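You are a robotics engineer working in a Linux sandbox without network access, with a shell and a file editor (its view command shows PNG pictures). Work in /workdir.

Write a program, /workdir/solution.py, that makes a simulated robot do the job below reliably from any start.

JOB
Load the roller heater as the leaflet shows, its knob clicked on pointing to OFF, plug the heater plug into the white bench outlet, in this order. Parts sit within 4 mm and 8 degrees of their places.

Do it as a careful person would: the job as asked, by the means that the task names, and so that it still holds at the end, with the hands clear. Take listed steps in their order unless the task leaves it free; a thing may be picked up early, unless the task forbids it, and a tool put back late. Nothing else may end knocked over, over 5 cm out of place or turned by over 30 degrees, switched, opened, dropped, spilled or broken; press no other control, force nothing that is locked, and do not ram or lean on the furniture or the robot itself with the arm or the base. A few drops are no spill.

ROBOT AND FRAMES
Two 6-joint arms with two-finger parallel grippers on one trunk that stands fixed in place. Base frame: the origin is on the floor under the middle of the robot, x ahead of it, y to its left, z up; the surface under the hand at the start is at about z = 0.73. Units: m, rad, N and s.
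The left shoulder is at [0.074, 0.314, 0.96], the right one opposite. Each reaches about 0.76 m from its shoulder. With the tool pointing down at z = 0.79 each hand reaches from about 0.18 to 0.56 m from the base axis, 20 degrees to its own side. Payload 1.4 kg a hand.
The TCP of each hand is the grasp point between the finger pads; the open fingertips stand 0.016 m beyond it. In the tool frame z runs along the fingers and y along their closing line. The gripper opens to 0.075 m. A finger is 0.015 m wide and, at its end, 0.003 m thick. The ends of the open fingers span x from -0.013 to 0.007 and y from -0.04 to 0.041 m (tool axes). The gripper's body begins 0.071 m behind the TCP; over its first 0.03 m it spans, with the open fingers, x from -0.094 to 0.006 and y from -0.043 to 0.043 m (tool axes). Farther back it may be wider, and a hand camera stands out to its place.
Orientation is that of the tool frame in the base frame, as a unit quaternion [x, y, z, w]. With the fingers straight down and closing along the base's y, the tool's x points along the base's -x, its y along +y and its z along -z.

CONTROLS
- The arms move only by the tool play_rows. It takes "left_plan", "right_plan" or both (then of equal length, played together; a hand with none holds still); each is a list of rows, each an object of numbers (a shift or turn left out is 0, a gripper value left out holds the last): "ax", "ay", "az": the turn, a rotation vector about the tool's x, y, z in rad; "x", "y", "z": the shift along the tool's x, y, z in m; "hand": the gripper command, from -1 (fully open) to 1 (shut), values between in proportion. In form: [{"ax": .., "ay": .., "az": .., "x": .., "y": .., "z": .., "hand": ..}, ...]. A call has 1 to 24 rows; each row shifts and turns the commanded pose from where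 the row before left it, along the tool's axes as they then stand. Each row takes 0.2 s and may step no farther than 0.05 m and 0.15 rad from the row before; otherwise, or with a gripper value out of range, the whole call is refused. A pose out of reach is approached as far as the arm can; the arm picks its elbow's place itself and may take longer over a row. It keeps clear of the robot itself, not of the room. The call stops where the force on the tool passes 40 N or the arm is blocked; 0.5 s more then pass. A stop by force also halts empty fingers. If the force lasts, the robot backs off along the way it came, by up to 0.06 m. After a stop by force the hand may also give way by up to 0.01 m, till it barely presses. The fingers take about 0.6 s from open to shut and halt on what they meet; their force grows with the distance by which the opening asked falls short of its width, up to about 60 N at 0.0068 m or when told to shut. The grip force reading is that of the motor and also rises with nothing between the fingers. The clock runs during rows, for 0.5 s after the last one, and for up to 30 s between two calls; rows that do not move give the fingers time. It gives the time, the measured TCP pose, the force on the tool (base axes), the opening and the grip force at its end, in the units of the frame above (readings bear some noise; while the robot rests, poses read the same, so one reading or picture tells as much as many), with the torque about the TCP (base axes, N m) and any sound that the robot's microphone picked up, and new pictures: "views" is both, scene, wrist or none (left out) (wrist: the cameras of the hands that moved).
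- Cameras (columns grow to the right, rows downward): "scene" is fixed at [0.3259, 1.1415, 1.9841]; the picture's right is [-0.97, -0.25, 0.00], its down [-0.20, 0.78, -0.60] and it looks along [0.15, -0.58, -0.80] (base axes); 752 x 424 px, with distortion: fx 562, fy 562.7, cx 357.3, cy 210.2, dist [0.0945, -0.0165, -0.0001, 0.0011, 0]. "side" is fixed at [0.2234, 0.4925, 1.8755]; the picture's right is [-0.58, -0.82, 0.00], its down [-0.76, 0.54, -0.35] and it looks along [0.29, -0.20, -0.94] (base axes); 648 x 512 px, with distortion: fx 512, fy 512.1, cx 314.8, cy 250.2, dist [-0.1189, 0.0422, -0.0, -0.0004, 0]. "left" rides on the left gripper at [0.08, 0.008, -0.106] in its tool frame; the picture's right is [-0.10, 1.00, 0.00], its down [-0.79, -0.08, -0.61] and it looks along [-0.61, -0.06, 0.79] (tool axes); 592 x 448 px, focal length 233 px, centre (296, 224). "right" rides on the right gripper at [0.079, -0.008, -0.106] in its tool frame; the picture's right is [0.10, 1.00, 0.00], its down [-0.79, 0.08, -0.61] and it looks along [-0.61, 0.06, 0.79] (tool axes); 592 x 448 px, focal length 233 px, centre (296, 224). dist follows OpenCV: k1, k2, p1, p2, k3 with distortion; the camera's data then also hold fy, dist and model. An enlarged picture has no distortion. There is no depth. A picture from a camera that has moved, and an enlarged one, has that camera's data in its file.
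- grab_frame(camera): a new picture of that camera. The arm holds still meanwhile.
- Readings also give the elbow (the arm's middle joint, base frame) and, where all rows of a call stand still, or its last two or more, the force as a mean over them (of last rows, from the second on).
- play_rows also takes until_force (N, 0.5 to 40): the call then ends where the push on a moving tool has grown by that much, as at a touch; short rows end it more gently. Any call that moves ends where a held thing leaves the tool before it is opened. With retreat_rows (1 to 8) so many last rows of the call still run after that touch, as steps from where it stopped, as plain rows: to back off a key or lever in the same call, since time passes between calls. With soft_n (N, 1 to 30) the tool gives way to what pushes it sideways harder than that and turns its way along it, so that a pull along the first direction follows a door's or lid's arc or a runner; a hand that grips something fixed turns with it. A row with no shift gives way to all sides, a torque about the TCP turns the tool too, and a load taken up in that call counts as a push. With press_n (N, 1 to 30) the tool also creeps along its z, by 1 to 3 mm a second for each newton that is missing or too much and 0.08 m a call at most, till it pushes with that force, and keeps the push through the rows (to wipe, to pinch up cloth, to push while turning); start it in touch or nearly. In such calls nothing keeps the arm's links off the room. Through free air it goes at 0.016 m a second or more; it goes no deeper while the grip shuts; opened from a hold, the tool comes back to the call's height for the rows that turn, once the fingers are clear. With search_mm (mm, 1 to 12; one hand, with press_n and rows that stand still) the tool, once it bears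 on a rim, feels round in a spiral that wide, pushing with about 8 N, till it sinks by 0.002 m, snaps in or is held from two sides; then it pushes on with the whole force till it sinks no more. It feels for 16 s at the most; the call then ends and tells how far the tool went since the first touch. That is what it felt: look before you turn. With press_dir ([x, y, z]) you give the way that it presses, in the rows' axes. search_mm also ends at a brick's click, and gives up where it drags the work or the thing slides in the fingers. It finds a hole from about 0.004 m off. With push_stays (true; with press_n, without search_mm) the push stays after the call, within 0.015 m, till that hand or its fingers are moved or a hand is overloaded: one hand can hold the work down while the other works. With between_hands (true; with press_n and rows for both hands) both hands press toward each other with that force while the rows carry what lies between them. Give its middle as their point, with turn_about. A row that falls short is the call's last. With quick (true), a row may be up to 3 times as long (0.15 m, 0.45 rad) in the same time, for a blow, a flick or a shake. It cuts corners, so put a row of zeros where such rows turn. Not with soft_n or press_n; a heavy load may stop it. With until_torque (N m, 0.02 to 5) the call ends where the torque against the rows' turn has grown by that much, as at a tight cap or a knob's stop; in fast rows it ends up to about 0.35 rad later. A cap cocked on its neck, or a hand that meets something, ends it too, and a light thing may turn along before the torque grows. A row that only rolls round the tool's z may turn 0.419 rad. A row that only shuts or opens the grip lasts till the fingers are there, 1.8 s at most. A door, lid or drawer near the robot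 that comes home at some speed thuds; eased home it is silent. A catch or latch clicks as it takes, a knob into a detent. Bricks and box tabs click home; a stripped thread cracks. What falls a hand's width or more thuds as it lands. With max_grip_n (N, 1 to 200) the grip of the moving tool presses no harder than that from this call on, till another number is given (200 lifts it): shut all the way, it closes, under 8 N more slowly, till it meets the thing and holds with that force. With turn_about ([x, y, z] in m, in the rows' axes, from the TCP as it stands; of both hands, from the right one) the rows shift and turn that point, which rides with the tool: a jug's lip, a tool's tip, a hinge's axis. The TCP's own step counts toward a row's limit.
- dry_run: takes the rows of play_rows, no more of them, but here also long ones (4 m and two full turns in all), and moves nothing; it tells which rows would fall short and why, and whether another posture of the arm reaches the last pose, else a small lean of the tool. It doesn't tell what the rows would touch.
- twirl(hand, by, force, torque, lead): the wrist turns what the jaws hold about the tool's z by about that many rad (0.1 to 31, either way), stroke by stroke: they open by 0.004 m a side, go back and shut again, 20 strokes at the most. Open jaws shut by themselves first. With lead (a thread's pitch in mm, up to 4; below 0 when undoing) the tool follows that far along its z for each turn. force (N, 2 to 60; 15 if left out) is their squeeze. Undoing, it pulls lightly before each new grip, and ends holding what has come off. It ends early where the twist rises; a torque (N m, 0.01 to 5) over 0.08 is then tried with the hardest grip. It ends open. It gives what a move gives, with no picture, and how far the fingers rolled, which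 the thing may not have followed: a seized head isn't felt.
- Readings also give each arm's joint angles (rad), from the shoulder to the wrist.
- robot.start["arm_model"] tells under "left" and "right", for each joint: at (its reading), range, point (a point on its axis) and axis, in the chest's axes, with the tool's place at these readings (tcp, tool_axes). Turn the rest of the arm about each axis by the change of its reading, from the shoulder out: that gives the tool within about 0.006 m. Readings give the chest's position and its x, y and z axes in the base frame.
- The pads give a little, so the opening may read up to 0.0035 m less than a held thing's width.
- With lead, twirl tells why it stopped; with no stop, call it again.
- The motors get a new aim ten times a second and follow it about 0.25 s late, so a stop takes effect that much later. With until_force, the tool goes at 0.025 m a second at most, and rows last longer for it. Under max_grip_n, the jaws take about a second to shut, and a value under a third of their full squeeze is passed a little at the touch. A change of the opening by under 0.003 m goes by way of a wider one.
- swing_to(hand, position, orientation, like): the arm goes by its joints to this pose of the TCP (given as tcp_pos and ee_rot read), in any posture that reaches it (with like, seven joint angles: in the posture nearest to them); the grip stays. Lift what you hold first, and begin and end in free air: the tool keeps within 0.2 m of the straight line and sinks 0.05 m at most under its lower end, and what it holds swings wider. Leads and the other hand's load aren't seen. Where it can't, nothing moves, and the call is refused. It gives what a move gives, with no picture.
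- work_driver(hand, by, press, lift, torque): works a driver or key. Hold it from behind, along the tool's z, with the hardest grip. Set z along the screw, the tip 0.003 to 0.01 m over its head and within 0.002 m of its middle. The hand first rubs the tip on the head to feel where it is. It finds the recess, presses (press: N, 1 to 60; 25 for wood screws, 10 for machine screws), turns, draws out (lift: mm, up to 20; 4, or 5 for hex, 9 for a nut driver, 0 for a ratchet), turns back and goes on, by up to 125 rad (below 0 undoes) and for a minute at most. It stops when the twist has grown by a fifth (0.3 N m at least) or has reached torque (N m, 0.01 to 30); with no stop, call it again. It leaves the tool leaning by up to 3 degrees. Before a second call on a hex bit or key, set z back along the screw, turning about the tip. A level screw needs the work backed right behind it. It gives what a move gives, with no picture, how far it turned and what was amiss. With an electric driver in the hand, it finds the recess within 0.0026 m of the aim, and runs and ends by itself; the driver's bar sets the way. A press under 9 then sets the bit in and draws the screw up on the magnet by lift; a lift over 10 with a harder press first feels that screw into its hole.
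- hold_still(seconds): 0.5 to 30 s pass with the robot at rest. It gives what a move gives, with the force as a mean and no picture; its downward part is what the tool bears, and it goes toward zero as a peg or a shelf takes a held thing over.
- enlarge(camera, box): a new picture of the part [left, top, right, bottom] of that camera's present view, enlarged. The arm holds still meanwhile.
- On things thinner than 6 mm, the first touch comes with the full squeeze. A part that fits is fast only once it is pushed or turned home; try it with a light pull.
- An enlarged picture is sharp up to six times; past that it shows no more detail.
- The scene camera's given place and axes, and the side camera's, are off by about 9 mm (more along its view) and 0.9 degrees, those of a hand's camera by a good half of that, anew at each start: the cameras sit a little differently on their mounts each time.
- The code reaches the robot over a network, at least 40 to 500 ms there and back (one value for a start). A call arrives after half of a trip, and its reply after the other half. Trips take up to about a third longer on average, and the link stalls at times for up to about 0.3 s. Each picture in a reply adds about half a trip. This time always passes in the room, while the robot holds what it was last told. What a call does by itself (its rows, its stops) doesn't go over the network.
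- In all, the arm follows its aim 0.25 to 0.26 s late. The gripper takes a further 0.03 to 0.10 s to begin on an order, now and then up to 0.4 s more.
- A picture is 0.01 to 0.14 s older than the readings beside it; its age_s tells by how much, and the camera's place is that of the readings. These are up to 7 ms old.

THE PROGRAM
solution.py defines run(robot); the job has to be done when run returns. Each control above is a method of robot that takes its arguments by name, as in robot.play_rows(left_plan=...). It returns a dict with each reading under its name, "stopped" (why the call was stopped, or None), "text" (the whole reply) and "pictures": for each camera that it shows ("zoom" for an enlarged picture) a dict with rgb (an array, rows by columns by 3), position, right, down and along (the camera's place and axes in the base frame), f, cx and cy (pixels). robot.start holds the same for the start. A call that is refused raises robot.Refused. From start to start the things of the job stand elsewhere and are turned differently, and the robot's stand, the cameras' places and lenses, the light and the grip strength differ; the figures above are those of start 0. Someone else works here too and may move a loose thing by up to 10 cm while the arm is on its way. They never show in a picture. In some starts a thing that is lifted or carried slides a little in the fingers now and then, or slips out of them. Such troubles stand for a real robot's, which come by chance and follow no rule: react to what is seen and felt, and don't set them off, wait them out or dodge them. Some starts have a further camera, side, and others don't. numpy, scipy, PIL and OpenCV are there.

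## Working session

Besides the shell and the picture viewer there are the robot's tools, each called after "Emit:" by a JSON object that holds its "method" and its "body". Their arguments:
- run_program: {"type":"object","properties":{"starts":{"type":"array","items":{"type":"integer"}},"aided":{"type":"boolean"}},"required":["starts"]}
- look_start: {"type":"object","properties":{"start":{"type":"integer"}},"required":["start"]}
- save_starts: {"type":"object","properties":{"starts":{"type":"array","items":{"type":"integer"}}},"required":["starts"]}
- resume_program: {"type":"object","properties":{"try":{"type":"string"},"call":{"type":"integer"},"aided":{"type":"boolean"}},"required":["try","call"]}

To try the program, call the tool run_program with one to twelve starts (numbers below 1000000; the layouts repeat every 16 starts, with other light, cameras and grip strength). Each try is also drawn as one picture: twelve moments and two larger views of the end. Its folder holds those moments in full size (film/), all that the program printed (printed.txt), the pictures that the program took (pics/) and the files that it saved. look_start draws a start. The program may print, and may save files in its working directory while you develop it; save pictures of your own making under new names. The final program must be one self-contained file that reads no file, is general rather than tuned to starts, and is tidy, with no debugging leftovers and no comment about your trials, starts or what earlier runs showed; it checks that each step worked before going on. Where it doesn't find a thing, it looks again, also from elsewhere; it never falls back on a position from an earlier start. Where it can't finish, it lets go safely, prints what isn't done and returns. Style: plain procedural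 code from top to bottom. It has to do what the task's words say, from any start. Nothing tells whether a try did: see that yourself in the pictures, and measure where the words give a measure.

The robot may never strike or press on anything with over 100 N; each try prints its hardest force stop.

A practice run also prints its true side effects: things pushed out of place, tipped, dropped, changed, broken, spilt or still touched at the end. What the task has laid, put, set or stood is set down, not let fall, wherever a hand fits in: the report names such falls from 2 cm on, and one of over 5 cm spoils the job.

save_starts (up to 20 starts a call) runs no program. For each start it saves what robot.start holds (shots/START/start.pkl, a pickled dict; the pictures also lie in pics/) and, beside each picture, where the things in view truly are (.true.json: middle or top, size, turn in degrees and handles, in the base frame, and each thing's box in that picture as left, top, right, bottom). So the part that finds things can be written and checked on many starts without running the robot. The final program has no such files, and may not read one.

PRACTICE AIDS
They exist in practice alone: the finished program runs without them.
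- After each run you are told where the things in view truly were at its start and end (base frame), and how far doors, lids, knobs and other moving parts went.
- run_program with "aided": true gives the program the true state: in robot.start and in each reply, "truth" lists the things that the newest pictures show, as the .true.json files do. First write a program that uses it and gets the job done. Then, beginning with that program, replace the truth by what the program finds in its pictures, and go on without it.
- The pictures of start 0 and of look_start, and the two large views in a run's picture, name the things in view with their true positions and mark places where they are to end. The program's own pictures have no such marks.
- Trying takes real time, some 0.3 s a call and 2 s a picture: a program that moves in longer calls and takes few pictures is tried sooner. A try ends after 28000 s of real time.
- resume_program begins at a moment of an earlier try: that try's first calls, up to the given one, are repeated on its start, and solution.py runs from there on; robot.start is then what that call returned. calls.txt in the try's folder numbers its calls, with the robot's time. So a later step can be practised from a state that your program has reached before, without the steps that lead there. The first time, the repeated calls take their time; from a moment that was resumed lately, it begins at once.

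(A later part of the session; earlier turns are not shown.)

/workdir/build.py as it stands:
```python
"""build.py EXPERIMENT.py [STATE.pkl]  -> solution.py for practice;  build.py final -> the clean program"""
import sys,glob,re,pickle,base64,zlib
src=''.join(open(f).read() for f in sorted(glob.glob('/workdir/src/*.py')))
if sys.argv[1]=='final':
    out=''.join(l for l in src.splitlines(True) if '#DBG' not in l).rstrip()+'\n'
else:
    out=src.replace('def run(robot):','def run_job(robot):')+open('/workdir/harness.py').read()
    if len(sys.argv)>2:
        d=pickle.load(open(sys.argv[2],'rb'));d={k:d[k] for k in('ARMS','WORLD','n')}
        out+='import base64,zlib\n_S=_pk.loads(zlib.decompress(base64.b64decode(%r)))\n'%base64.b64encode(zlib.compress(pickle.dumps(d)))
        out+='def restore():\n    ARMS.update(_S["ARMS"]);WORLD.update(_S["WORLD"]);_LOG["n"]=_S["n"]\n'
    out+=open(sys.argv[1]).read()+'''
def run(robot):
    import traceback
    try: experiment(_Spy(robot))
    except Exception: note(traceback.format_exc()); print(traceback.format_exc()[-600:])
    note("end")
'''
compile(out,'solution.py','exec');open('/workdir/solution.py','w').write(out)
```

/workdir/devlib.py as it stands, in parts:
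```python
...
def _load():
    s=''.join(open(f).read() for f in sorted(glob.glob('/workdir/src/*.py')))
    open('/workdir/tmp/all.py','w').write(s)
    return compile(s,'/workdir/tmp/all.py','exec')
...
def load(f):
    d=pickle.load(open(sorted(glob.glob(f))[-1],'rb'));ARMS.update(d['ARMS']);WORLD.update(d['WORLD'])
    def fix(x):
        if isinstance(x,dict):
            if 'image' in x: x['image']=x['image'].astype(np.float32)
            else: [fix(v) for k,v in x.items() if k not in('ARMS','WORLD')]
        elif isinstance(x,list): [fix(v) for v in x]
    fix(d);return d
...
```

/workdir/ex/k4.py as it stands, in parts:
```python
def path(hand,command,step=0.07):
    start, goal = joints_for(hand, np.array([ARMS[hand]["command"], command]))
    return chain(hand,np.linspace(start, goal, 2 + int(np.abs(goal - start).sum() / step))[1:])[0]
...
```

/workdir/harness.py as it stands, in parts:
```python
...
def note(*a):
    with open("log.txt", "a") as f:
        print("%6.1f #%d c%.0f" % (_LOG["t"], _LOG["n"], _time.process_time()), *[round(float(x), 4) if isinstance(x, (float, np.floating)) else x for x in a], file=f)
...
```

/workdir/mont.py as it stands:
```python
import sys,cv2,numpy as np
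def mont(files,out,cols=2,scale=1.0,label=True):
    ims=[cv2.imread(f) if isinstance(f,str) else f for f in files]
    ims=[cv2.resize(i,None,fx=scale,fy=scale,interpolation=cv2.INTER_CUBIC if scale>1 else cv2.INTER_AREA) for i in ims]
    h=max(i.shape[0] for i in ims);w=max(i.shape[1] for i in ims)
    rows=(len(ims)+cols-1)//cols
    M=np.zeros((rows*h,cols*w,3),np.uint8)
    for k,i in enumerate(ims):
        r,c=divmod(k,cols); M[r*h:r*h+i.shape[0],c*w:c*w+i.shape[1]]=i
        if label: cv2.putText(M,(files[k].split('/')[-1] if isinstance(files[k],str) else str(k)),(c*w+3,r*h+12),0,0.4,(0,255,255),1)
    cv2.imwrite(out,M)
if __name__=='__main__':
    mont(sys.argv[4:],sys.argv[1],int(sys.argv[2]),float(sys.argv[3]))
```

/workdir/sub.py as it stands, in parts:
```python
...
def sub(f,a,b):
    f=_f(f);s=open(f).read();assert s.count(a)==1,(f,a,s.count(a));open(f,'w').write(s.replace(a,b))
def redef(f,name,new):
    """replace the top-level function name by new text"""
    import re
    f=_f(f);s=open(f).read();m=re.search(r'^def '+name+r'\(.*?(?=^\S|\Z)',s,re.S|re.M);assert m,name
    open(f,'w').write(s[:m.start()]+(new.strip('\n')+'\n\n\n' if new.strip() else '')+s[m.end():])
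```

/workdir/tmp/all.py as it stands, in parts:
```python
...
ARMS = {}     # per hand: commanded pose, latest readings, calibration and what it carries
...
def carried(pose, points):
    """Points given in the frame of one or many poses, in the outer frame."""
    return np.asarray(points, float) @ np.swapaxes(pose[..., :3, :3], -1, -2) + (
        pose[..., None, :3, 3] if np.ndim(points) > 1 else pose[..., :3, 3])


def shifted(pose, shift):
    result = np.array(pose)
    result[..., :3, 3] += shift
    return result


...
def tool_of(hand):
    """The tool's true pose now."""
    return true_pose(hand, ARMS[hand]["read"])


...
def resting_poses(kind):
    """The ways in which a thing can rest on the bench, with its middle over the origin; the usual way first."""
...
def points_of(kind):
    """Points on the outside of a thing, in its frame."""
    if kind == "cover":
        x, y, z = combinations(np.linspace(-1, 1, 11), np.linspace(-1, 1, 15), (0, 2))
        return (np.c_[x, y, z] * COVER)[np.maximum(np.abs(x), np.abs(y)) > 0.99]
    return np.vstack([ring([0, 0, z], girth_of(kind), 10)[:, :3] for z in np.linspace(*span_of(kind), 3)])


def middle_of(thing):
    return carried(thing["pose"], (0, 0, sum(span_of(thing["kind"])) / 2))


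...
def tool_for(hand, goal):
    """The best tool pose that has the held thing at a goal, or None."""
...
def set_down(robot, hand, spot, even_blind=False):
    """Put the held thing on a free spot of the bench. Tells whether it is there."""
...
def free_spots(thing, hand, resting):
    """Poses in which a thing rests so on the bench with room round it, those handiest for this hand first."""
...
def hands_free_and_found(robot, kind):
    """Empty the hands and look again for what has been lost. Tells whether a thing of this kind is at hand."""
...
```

```bash
cd /workdir && cat src/70_jobs* src/80_plug* src/90_run*
```

```text
# ---------------------------------------------------------------- loading the heater

RELAY_COST = 1.5


def free_spots(thing, hand, resting):
    """Poses in which a thing rests so on the bench with room round it, those handiest for this hand first."""
    kind = thing["kind"]
    near = (0.42, 0.3) if hand == "left" else (0.42, 0.05)
    turns = (np.arange(-90, 90, 15) if kind == "cover" else [0] if upright(resting) and kind != "knob"
             else np.arange(0, 360, 45))
    x, y, turn = combinations(np.arange(-0.2, -0.03, 0.02), np.arange(-0.42, 0.37, 0.02), turns)
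    places = WORLD["heater"] @ tool_pose(np.c_[x, y, 0 * x], turn * DEGREE, np.pi)
    blocks = [(*found[:6], 2.0) for found in obstacles(but=thing)]
    room = clearance(shifted(places @ resting, UP), points_of(kind), blocks)
    order = np.argsort(np.linalg.norm(places[:, :2, 3] - near, axis=1) - 8 * room)
    spots = []
    for place in places[order[room[order] > 0.015]]:
        if len(spots) < 6 * len(turns) and all(np.linalg.norm(place - spot) > 0.05 for spot in spots):
            spots.append(place)
    return [place @ resting for place in spots]


def onward_rating(thing, spot, goal):
    """How well a thing can be taken on from a spot; one that lies there has to be stood up first."""
    if thing["kind"] == "plug":
        return best_grasp("right", thing, spot)["rating"]
    standing = pose_at((*middle_of(dict(thing, pose=spot))[:2], BENCH_Z))
    return best_grasp("left", thing, spot, goal if upright(spot) else standing)["rating"]


def best_relay(thing, goal):
    """The rating, hand and spot for moving a thing to where it can be taken on to its goal."""
    best, start = (-np.inf, None, None), thing["pose"]
    tables = {hand: takings(hand, thing, start, all_grasps(thing["kind"], start)) for hand in ARMS}
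    for resting in resting_poses(thing["kind"])[:2 if upright(start) else 3]:
        for hand, table in tables.items():
            for spot in free_spots(thing, hand, resting) if len(table["rating"]) else []:
                score = best_of(hand, thing, table, spot)["rating"]
                if score > best[0] + 0.3:
                    best = max(best, (min(score, onward_rating(thing, spot, goal)), hand, spot), key=lambda option: option[0])
                if best[0] > min(table["rating"].max() - 1, -2):
                    break
        if best[0] > -8:
            break
    return best


def relay(robot, thing, goal, direct=-np.inf):
    """Move a thing to a handier spot, if that beats this rating of the direct way. Tells whether that was tried."""
    score, hand, spot = best_relay(thing, goal)
    note("relay", score, hand, None if spot is None else (spot[:3, 3], spot[:3, 2]))  #DBG
    if score - RELAY_COST <= direct:
        return False
    if take(robot, hand, thing, spot) and not set_down(robot, hand, spot):
        put_away(robot, hand)
    return True


def put_away(robot, hand):
    """Set down whatever the hand holds on a free spot. Tells whether the hand is empty."""
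    thing, tries = ARMS[hand]["load"], 3
    for resting in [] if thing is None else resting_poses(thing["kind"]):
        for spot in free_spots(thing, hand, resting):
            if tries and tool_for(hand, spot) is not None:
                tries -= 1
                set_down(robot, hand, spot, even_blind=not tries)
    return ARMS[hand]["load"] is None


def hands_free_and_found(robot, kind):
    """Empty the hands and look again for what has been lost. Tells whether a thing of this kind is at hand."""
    if not all([put_away(robot, hand) for hand in ARMS]):
        return False
    if WORLD["lost"] is not None or not things_of(kind, "loose"):
        search(robot)
    return bool(things_of(kind, "loose"))


def fetch_from_behind(robot):
    """Bring forward the rollers that would be hard to reach over the loaded heater."""
    loaded = [block(WORLD["heater"], PLATE_X - 0.01, PLATE_Y - 0.008, 0, BENCH_Z + SEAT_Z["large"] + ROUND["large"][1])]
    for thing in [thing for kind in ROWS for thing in things_of(kind, "loose")]:
        if carried(inverse(WORLD["heater"]), thing["pose"][:3, 3])[0] > 0:
            WORLD["unexplored"] = loaded
            score = max(best_grasp(hand, thing, thing["pose"])["rating"] for hand in ARMS)
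            WORLD["unexplored"] = []
            note("behind", thing["kind"], thing["pose"][:3, 3], score)  #DBG
            if score < -2 and hands_free_and_found(robot, thing["kind"]):
                relay(robot, thing, WORLD["heater"] @ pose_at((ROWS[thing["kind"]]["x"], 0, SEAT_Z[thing["kind"]])))


def load_part(robot, kind, x, y):
    """Bring a thing of this kind to its seat on the heater. Tells whether that worked."""
    seat = pose_at((x, y, SEAT_Z[kind]))
    goal = WORLD["heater"] @ seat
    for attempt in range(9):
        if not hands_free_and_found(robot, kind):
            return False
        loose = sorted(things_of(kind, "loose"), key=lambda thing: np.linalg.norm(middle_of(thing)[:2] - (0.4, 0.3)))
        loose = [thing for thing in loose if np.linalg.norm((thing["pose"] - goal)[:2, 3]) < 0.02] or loose
        score, thing = -np.inf, loose[0]
        for candidate in loose:
            score, thing = max((score, thing), (best_grasp("left", candidate, candidate["pose"], goal)["rating"], candidate),
                               key=lambda option: option[0])
            if score > -2:
                break
        note("load_part", kind, score)  #DBG
        direct = -np.inf if attempt == 3 else score
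        if direct < -2.5 and relay(robot, thing, goal, direct):
            continue
        if take(robot, "left", thing, goal) and put_on_heater(robot, "left", seat):
            return True
    return False


# ---------------------------------------------------------------- plugging in
# The plug lies with its pins toward the robot, and no grasp that reaches it there can also reach the outlet.
# So one hand lifts it by the pins' end and passes it to the other, which holds it by the cord's end.

def backed(tool, distance):
    return shifted(tool, -distance * tool[..., :3, 2])


def plugging_grasp(hand, offset, height):
    """The best grasp for plugging in that leaves room for a hand that holds the plug so, and its width."""
    sideways = abs(offset[1, 1]) > 0.7
    heading, pitch = combinations((90, 270) if sideways else (0, 180), np.arange(38, 56, 2))
    table = grasp_table((0, 0, height), heading, pitch, 0, 0.0065, 2 * PLUG[0 if sideways else 1], np.abs(pitch - 42) / 20)
    rated = ratings_at(hand, ARMS[other(hand)]["load"], things_of("outlet")[0]["pose"], table["tool"], table["gap"])[1]
    k = (rated[:, 0] - table["dislike"]).argmax()
    return (table["tool"][k], table["width"][k]) if np.isfinite(rated[k, 0]) else (None, None)


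def meeting_pose(giver, offset, grasp):
    """A pose of the plug in the air at which both hands are at ease, or None."""
    x, y, z = combinations((0.47, 0.52), (-0.08, -0.03, 0.02, 0.07), (0.9, 0.95))
    turns = tool_pose((0, 0, 0), *(angle * DEGREE for angle in combinations(
        np.arange(-90, 91, 10), np.arange(30, 101, 10), np.arange(-110, 111, 10))))
    poses = np.concatenate([shifted(turns, place) for place in np.c_[x, y, z]]) @ offset
    room = np.ones(len(poses))
    for hand, tool in ((other(giver), grasp), (giver, inverse(offset))):
        for distance in (0, 0.08):
            room = np.minimum(room, joint_room(hand, backed(poses @ tool, distance)))
            poses, room = poses[room > 0.03], room[room > 0.03]
            if not len(room):
                return None
        clear = clearance(poses @ tool, hand_points(hand, 0.045), obstacles())
        room = np.minimum(room, 20 * (clear - 0.015))
    note("meeting", room.max(), poses[room.argmax()][:3, 3], poses[room.argmax()][:3, 2])  #DBG
    return poses[room.argmax()] if room.max() > 0 else None


def reach_for_plug(robot, taker, plug, grasp):
    """Bring the open fingers round the plug in the other hand, by sight. Tells whether they are there."""
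    giver, pose = other(taker), plug["pose"]
    way_out = unit(0.5 * pose[:3, 2] - (pose @ grasp)[:3, 2])
    for distance in (0.05, 0.028):
        if not move(robot, taker, shifted(pose @ grasp, distance * way_out), 0.08):
            return False
        view = look(robot, taker, carried(pose, (0, 0, 0.005)), 0.04)
        mask_hand(view, tool_of(giver), ARMS[giver]["gap"])
        pose, share = fit_thing(view, "plug", pose, [0.004] * 3 + [0.02] * 3, 0.005, plug, enough=0.6)
        dump("over", view=view, pose=pose, kind="plug")  #DBG
        note("over", share, change_to(pose, plug["pose"]) * 1e3)  #DBG
        if share < 0.35 or ARMS[giver]["load"] is None:
            return False
    return settle(robot, taker, pose @ grasp, 0.002, 2, way_out)


def hand_over(robot, giver):
    """Pass the plug to the other hand, which after each failure keeps a little farther from the giver's fingers."""
    plug, taker = ARMS[giver]["load"], other(giver)
    grasp, width = plugging_grasp(taker, plug["offset"], 0.0188 + 0.001 * min(plug.get("offers", 0), 3))
    plug["offers"] = plug.get("offers", 0) + 1
    pose = None if grasp is None else meeting_pose(giver, plug["offset"], grasp)
    if pose is None or not (travel(robot, giver, pose @ inverse(plug["offset"]), speed=0.15) and look_at_load(robot, giver, 0.04)
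                            and travel(robot, taker, backed(plug["pose"] @ grasp, 0.08), width + 0.02)):
        return
    leaving = taker
    if reach_for_plug(robot, taker, plug, grasp) and abs(grip(robot, taker, GRIP_FORCE) - width + 0.0005) < 0.003:
        if ARMS[giver]["load"] is plug:
            ARMS[giver]["load"], ARMS[taker]["load"], leaving = None, plug, giver
            plug.update(offset=inverse(grasp), width=ARMS[taker]["gap"])
    note("taken", leaving, ARMS[taker]["gap"] * 1e3, ARMS[giver]["force"], ARMS[taker]["force"])  #DBG
    set_gap(robot, leaving, width + 0.02)
    move(robot, leaving, backed(tool_of(leaving), 0.08))
    park(robot, leaving)


def outlet_in(view):
    """The outlet's pose as this picture shows it, or None."""
    outlet = things_of("outlet")[0]
    pose, share = fit_thing(view, "outlet", outlet["pose"], [0.003] * 3 + [0.005, 0.005, 0.02], 0.004, enough=0.6)
    dump("outlet", view=view, pose=pose, kind="outlet")  #DBG
    note("outlet", share, change_to(pose, outlet["pose"]) * 1e3)  #DBG
    return pose if share > 0.5 else None


def push_home(robot, hand):
    """Feel the held plug into the outlet, press it home and let go of it."""
    plug, outlet = ARMS[hand]["load"], things_of("outlet")[0]["pose"]
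    grip(robot, hand, 200)
    if not travel(robot, hand, shifted(outlet @ inverse(plug["offset"]), 0.045 * UP), speed=0.15):
        return
    view = look_at_load(robot, hand, 0.066, outlet[:3, 3] + 0.033 * UP)
    seen = None if view is None else outlet_in(view)
    if seen is None:
        return
    tool = seen @ inverse(plug["offset"])
    if not (settle(robot, hand, shifted(tool, (PIN_LENGTH + 0.005) * UP)) and click_in(robot, hand, tool, PIN_LENGTH)):
        move(robot, hand, shifted(tool, 0.045 * UP))
    elif ARMS[hand]["load"] is plug:
        plug.update(pose=seen, state="placed")
        things_of("outlet")[0]["pose"] = seen
        ARMS[hand]["load"] = None
        set_gap(robot, hand, plug["width"] + 0.016)
        move(robot, hand, backed(tool_of(hand), 0.07), 0.08)


def plugged_in(robot, hand):
    """Look from low down whether the plug's dark body reaches down to the white face of the outlet."""
    expected = things_of("outlet")[0]["pose"]
    foot, face = rectangle(-PLUG[0], PLUG[0], -PLUG[1], PLUG[1], 0.004, 0.005, (8, 8)), ring([0, 0, 0], 0.03, 16)
    for swing in (None, 0, -20):
        view = (look(robot, hand, expected[:3, 3], 0.07) if swing is None
                else look_from(robot, hand, expected[:3, 3], swing, 60, 0.2, 0, 0.07))
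        if view is None:
            continue
        outlet, share = fit_or_seek(view, filled_outlet_edges, expected, [0.003] * 3 + [0.01, 0.01, 0.02], 0.004, ())
        front = foot[foot[:, 6:9] @ unit(carried(inverse(outlet), view["pose"][:3, 3])) > 0.4]
        dark, white = (sample(view["image"], project(view, carried(outlet, rows[:, :3]))).mean(1) for rows in (front, face))
        dump("plugged", view=view, pose=outlet, kind="outlet")  #DBG
        note("plugged", share, np.percentile(dark, 80) / np.median(white) if len(dark) else None)  #DBG
        if share > 0.4 and len(dark) and np.percentile(dark, 80) < 0.42 * np.median(white):
            return True
    return False


def plug_in(robot):
    """Put the plug into the outlet. Tells whether that worked."""
    for _ in range(12):
        if ARMS["left"]["load"] is not None:
            push_home(robot, "left")
        elif ARMS["right"]["load"] is not None:
            hand_over(robot, "right")
        elif things_of("plug", "placed"):
            if plugged_in(robot, "left"):
                return True
            forget(things_of("plug")[0])
        elif not hands_free_and_found(robot, "plug"):
            return False
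        else:
            plug = things_of("plug")[0]
            if np.isfinite(best_grasp("right", plug, plug["pose"])["rating"]) or not relay(robot, plug, None):
                take(robot, "right", plug)
        dump("state")  #DBG
    return False


# ---------------------------------------------------------------- the job

def work(robot, steps):
    """Do the steps in their order, taking each off the list once it is done."""
    if not survey(robot):
        return
    for _ in range(3):
        fetch_from_behind(robot)
    while steps:
        kind, *place = steps[0]
        if not (plug_in(robot) if kind == "plug" else load_part(robot, kind, *place)):
            return
        steps.pop(0)
        dump("state")  #DBG


def run(robot):
    steps = PEGS + [("knob", *SHAFT), ("pot", *WELL), ("cover", 0, 0), ("plug",)]
    begin(robot.start)
    try:
        work(robot, steps)
    except robot.Refused as refusal:
        print("The robot refused a call:", refusal)
    for hand in ARMS:
        if not put_away(robot, hand):
            print(f"The {hand} hand found no place for what it holds.")
        park(robot, hand)
    names = [f"{kind} roller" if kind in ROWS else kind for kind, *_ in steps]
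    print("Not in place: " + ", ".join(names) if names else "The heater is loaded and plugged in.")
```

```bash
cd /workdir && cp -r src old/src_c7 && cat sub.py harness.py ex/full.py summ.py
```

```text
import glob
def _f(f): return glob.glob('/workdir/src/'+f+'*')[0] if '/' not in f else f
def sub(f,a,b):
    f=_f(f);s=open(f).read();assert s.count(a)==1,(f,a,s.count(a));open(f,'w').write(s.replace(a,b))
def redef(f,name,new):
    """replace the top-level function name by new text"""
    import re
    f=_f(f);s=open(f).read();m=re.search(r'^def '+name+r'\(.*?(?=^\S|\Z)',s,re.S|re.M);assert m,name
    open(f,'w').write(s[:m.start()]+(new.strip('\n')+'\n\n\n' if new.strip() else '')+s[m.end():])
# ---- development harness
import pickle as _pk, time as _time
np.set_printoptions(precision=2, suppress=True, linewidth=200)
_LOG = {"t": 0.0, "n": 0, "truth": None}
def note(*a):
    with open("log.txt", "a") as f:
        print("%6.1f #%d c%.0f" % (_LOG["t"], _LOG["n"], _time.process_time()), *[round(float(x), 4) if isinstance(x, (float, np.floating)) else x for x in a], file=f)
def _light(x):
    if isinstance(x, dict): return {k: (np.round(v).astype(np.uint8) if k == "image" else _light(v)) for k, v in x.items()}
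    if isinstance(x, list): return [_light(v) for v in x]
    return x
def dump(tag, **data):
    data = _light(data); data.update(ARMS=ARMS, WORLD=WORLD, truth=_LOG["truth"], n=_LOG["n"])
    _pk.dump(data, open("d%04d_%s.pkl" % (_LOG["n"], tag), "wb"))
class _Spy:
    def __init__(self, robot): self._r = robot; self.start = robot.start; self.Refused = robot.Refused
    def __getattr__(self, name):
        f = getattr(self._r, name)
        def call(**k):
            r = f(**k); _LOG["n"] += 1; _LOG["t"] = r.get("time_s", _LOG["t"]); _LOG["truth"] = r.get("truth", _LOG["truth"]); _LOG["reply"] = r
            extra = [l for l in r["text"].split("\n") if not l.startswith(("left_", "right_", "time_s", "chest", "left joints", "right joints")) and l.strip() and "stops so far" not in l]
            if name not in ("grab_frame", "enlarge") and extra: note("  text:", " | ".join(extra)[:330])
            return r
        return call
def experiment(robot):
    run_job(robot)

"""summ.py RUN_GLOB : short account of runs"""
import sys,glob,re,collections
for r in sorted(glob.glob('runs/'+sys.argv[1]+'*')):
    try: L=open(r+'/log.txt').read().splitlines()
    except OSError: continue
    sh=collections.defaultdict(list);odd=[];cnt=collections.Counter();kind='';sit=0
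    for l in L:
        w=l.split()
        if len(w)<4 or not w[1].startswith('#'): odd.append(l[:150]);continue
        k=w[3];cnt[k]+=1;nums=[float(x) for x in re.findall(r'-?\d+\.?\d*(?:e-?\d+)?',' '.join(w[4:]))]
        if k in('hover','load','heater','sits','over','outlet','plugged'): sh[k].append(nums[0])
        if k=='approach': kind=w[5]
        bad=(k in('lost','no','refused','astray','crept','search') or k=='text:' and 'changed by as much' not in l or k=='relay' and nums[:1]<[-3] or k=='approach' and ('inf' in l or nums[3]<-3)
           or k=='hover' and (nums[0]<.6 or max(map(abs,nums[1:]))>6) or k=='load' and (nums[0]<.6 and kind!='cover' or max(map(abs,nums[1:4]))>4 or max(map(abs,nums[4:7]))>90) or k=='heater' and nums[0]<.5
           or k=='sits' and (nums[0]<.6 or max(map(abs,nums[1:4]))>2.3) or k=='lower' and nums[3]-1e3*nums[0]>6 or k=='tool_for' and 'inf' in l or k=='grip' and abs(nums[0]-nums[1])>2.5
           or k in('pushed','plugged') or k=='feel' and 'f' in sys.argv[2:])
        if bad: odd.append(w[0]+' '+w[1]+' '+kind+': '+re.sub(r'\s+',' ',' '.join(w[3:]))[:130])
    print('==',r,L[-1].split()[:3],{k:(len(v),round(min(v),2)) for k,v in sh.items()},'relays',cnt['relay'],'feel',cnt['feel'])
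    last=None
    for o in odd:
        key=o.split(':',1)[-1][:12]
        if key!=last or 'all' in sys.argv: print('  ',o)
        last=key
```

```bash
cd /workdir && cat > tmp/e1.py <<'EOF'
import sys; sys.path.insert(0,'/workdir')
from sub import *
redef('70','put_away','''
def put_away(robot, hand):
    """Set down whatever the hand holds on a free spot, at worst just as it is held. Tells whether the hand is empty."""
    thing = ARMS[hand]["load"]
    if thing is None:
        return True
    as_held = tool_of(hand) @ thing["offset"]
    as_held = shifted(as_held, -np.r_[middle_of(dict(thing, pose=as_held))[:2],
                                      carried(as_held, points_of(thing["kind"]))[:, 2].min()])
    tries = 3
    for resting in resting_poses(thing["kind"]) + [as_held]:
        for spot in free_spots(thing, hand, resting):
            if tries and tool_for(hand, spot) is not None:
                tries -= 1
                set_down(robot, hand, spot, even_blind=not tries or resting is as_held)
    return ARMS[hand]["load"] is None
''')
sub('80','''        elif not hands_free_and_found(robot, "plug"):
''','''        elif not (hands_free_and_found(robot, "outlet") and hands_free_and_found(robot, "plug")):
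''')
sub('90','''    except robot.Refused as refusal:
        print("The robot refused a call:", refusal)
''','''    except Exception as error:    # whatever has gone wrong, the hands still have to be emptied and cleared
        note(__import__("traceback").format_exc())  #DBG
        print("Stopped early:", repr(error))
        for arm in ARMS.values():
            arm.update(command=arm["read"], unsure=True)
''')
EOF
python tmp/e1.py && python build.py ex/full.py && grep -n "hands_free_and_found" src/*
```

```text
src/70_jobs.py:77:def hands_free_and_found(robot, kind):
src/70_jobs.py:95:            if score < -2 and hands_free_and_found(robot, thing["kind"]):
src/70_jobs.py:104:        if not hands_free_and_found(robot, kind):
src/80_plug.py:135:        elif not (hands_free_and_found(robot, "outlet") and hands_free_and_found(robot, "plug")):
```

```bash
cd /workdir && cat devlib.py | head -40; ls runs | tail -12; ls runs/035_start*/ | grep load | head -5
```

```text
import glob,pickle,json,sys,time
def _load():
    s=''.join(open(f).read() for f in sorted(glob.glob('/workdir/src/*.py')))
    open('/workdir/tmp/all.py','w').write(s)
    return compile(s,'/workdir/tmp/all.py','exec')
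exec(_load())
from mont import mont
np.set_printoptions(precision=3,suppress=True,linewidth=200)
TR=pickle.load(open('/workdir/truth.pkl','rb'))
VERB=True
def note(*a):
    if VERB: print(*[round(x,4) if isinstance(x,float) else x for x in a])
def dump(*a,**k): pass
def loadlog(d): return pickle.load(open(d+'/log.pkl','rb'))
def start_of(s): return pickle.load(open(f'/workdir/shots/{s%16}/start.pkl','rb'))
def read_of(r,h): return pose_at(r[h+"_tcp_pos"],Rotation.from_quat(r[h+"_ee_rot"]).as_rotvec())
def bgr(view,scale=1): return cv2.resize(np.clip(view['image'][...,::-1],0,255).astype(np.uint8),None,fx=scale,fy=scale,interpolation=cv2.INTER_CUBIC)
def draw(view,model,pose,scale=2,img=None,col=(0,255,0),posts=()):
    im=bgr(view,scale) if img is None else img
    E,u,n=edges_in(view,model,pose,posts)
    for a,b in zip(u,n[:,::-1]*[-1,1]):
        a=(a+.5)*scale-.5
        cv2.line(im,tuple(((a-b*1.5)*16).astype(int)),tuple(((a+b*1.5)*16).astype(int)),col,1,cv2.LINE_AA,4)
    return im
def load(f):
    d=pickle.load(open(sorted(glob.glob(f))[-1],'rb'));ARMS.update(d['ARMS']);WORLD.update(d['WORLD'])
    def fix(x):
        if isinstance(x,dict):
            if 'image' in x: x['image']=x['image'].astype(np.float32)
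            else: [fix(v) for k,v in x.items() if k not in('ARMS','WORLD')]
        elif isinstance(x,list): [fix(v) for v in x]
    fix(d);return d
def truth(s,name): return [t for t in TR[s%16] if name in t['name']]
def sub(f,a,b):
    f='/workdir/src/'+f if '/' not in f else f
    s=open(f).read();assert s.count(a)==1,(f,a,s.count(a));open(f,'w').write(s.replace(a,b))
def shape_fit(groups,make,H,names,reaches=(8,6,4,3,2,2),sig=.003,faint=2.):
    """groups: dicts view,pose,spread ; make(H)->model whose row count doesn't depend on small changes of H"""
    H=dict(H)
    for g in groups: g.setdefault('start',g['pose'])
033_start254
034_start254
035_start304
035_start308
035_start309
035_start313
035_start318
035_start319
036_start322
036_start327
037_start322
037_start327
d0095_load.pkl
d0113_load.pkl
d0132_load.pkl
d0153_load.pkl
d0173_load.pkl
```

```bash
cd /workdir && cat > t66.py <<'EOF'
exec(open('devlib.py').read())
VERB=False
seen=set()
for f in sorted(glob.glob('runs/035_start304/*_load.pkl')):
    d=load(f)
    for hand in ARMS:
        thing=ARMS[hand]["load"]
        if thing is None or thing["kind"] in seen: continue
        seen.add(thing["kind"])
        as_held = tool_of(hand) @ thing["offset"]
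        as_held = shifted(as_held, -np.r_[middle_of(dict(thing, pose=as_held))[:2], carried(as_held, points_of(thing["kind"]))[:, 2].min()])
        t=time.time()
        out=[]
        for resting in resting_poses(thing["kind"])+[as_held]:
            sp=free_spots(thing,hand,resting)
            out.append((len(sp),sum(tool_for(hand,s) is not None for s in sp)))
        print(hand,thing["kind"],out,round(time.time()-t,1))
EOF
python t66.py
```

```text
left large [(6, 6), (6, 6), (48, 0), (6, 6)] 1.5
left medium [(6, 6), (6, 6), (48, 0), (6, 6)] 1.3
left small [(6, 6), (6, 6), (48, 0), (6, 6)] 1.4
left knob [(48, 28), (48, 29), (48, 0), (48, 29)] 3.7
left pot [(6, 6), (6, 6), (48, 13), (6, 6)] 1.5
left cover [(72, 60), (72, 61)] 6.1
right plug [(48, 23), (48, 0), (48, 0), (48, 0), (48, 0)] 4.3
```

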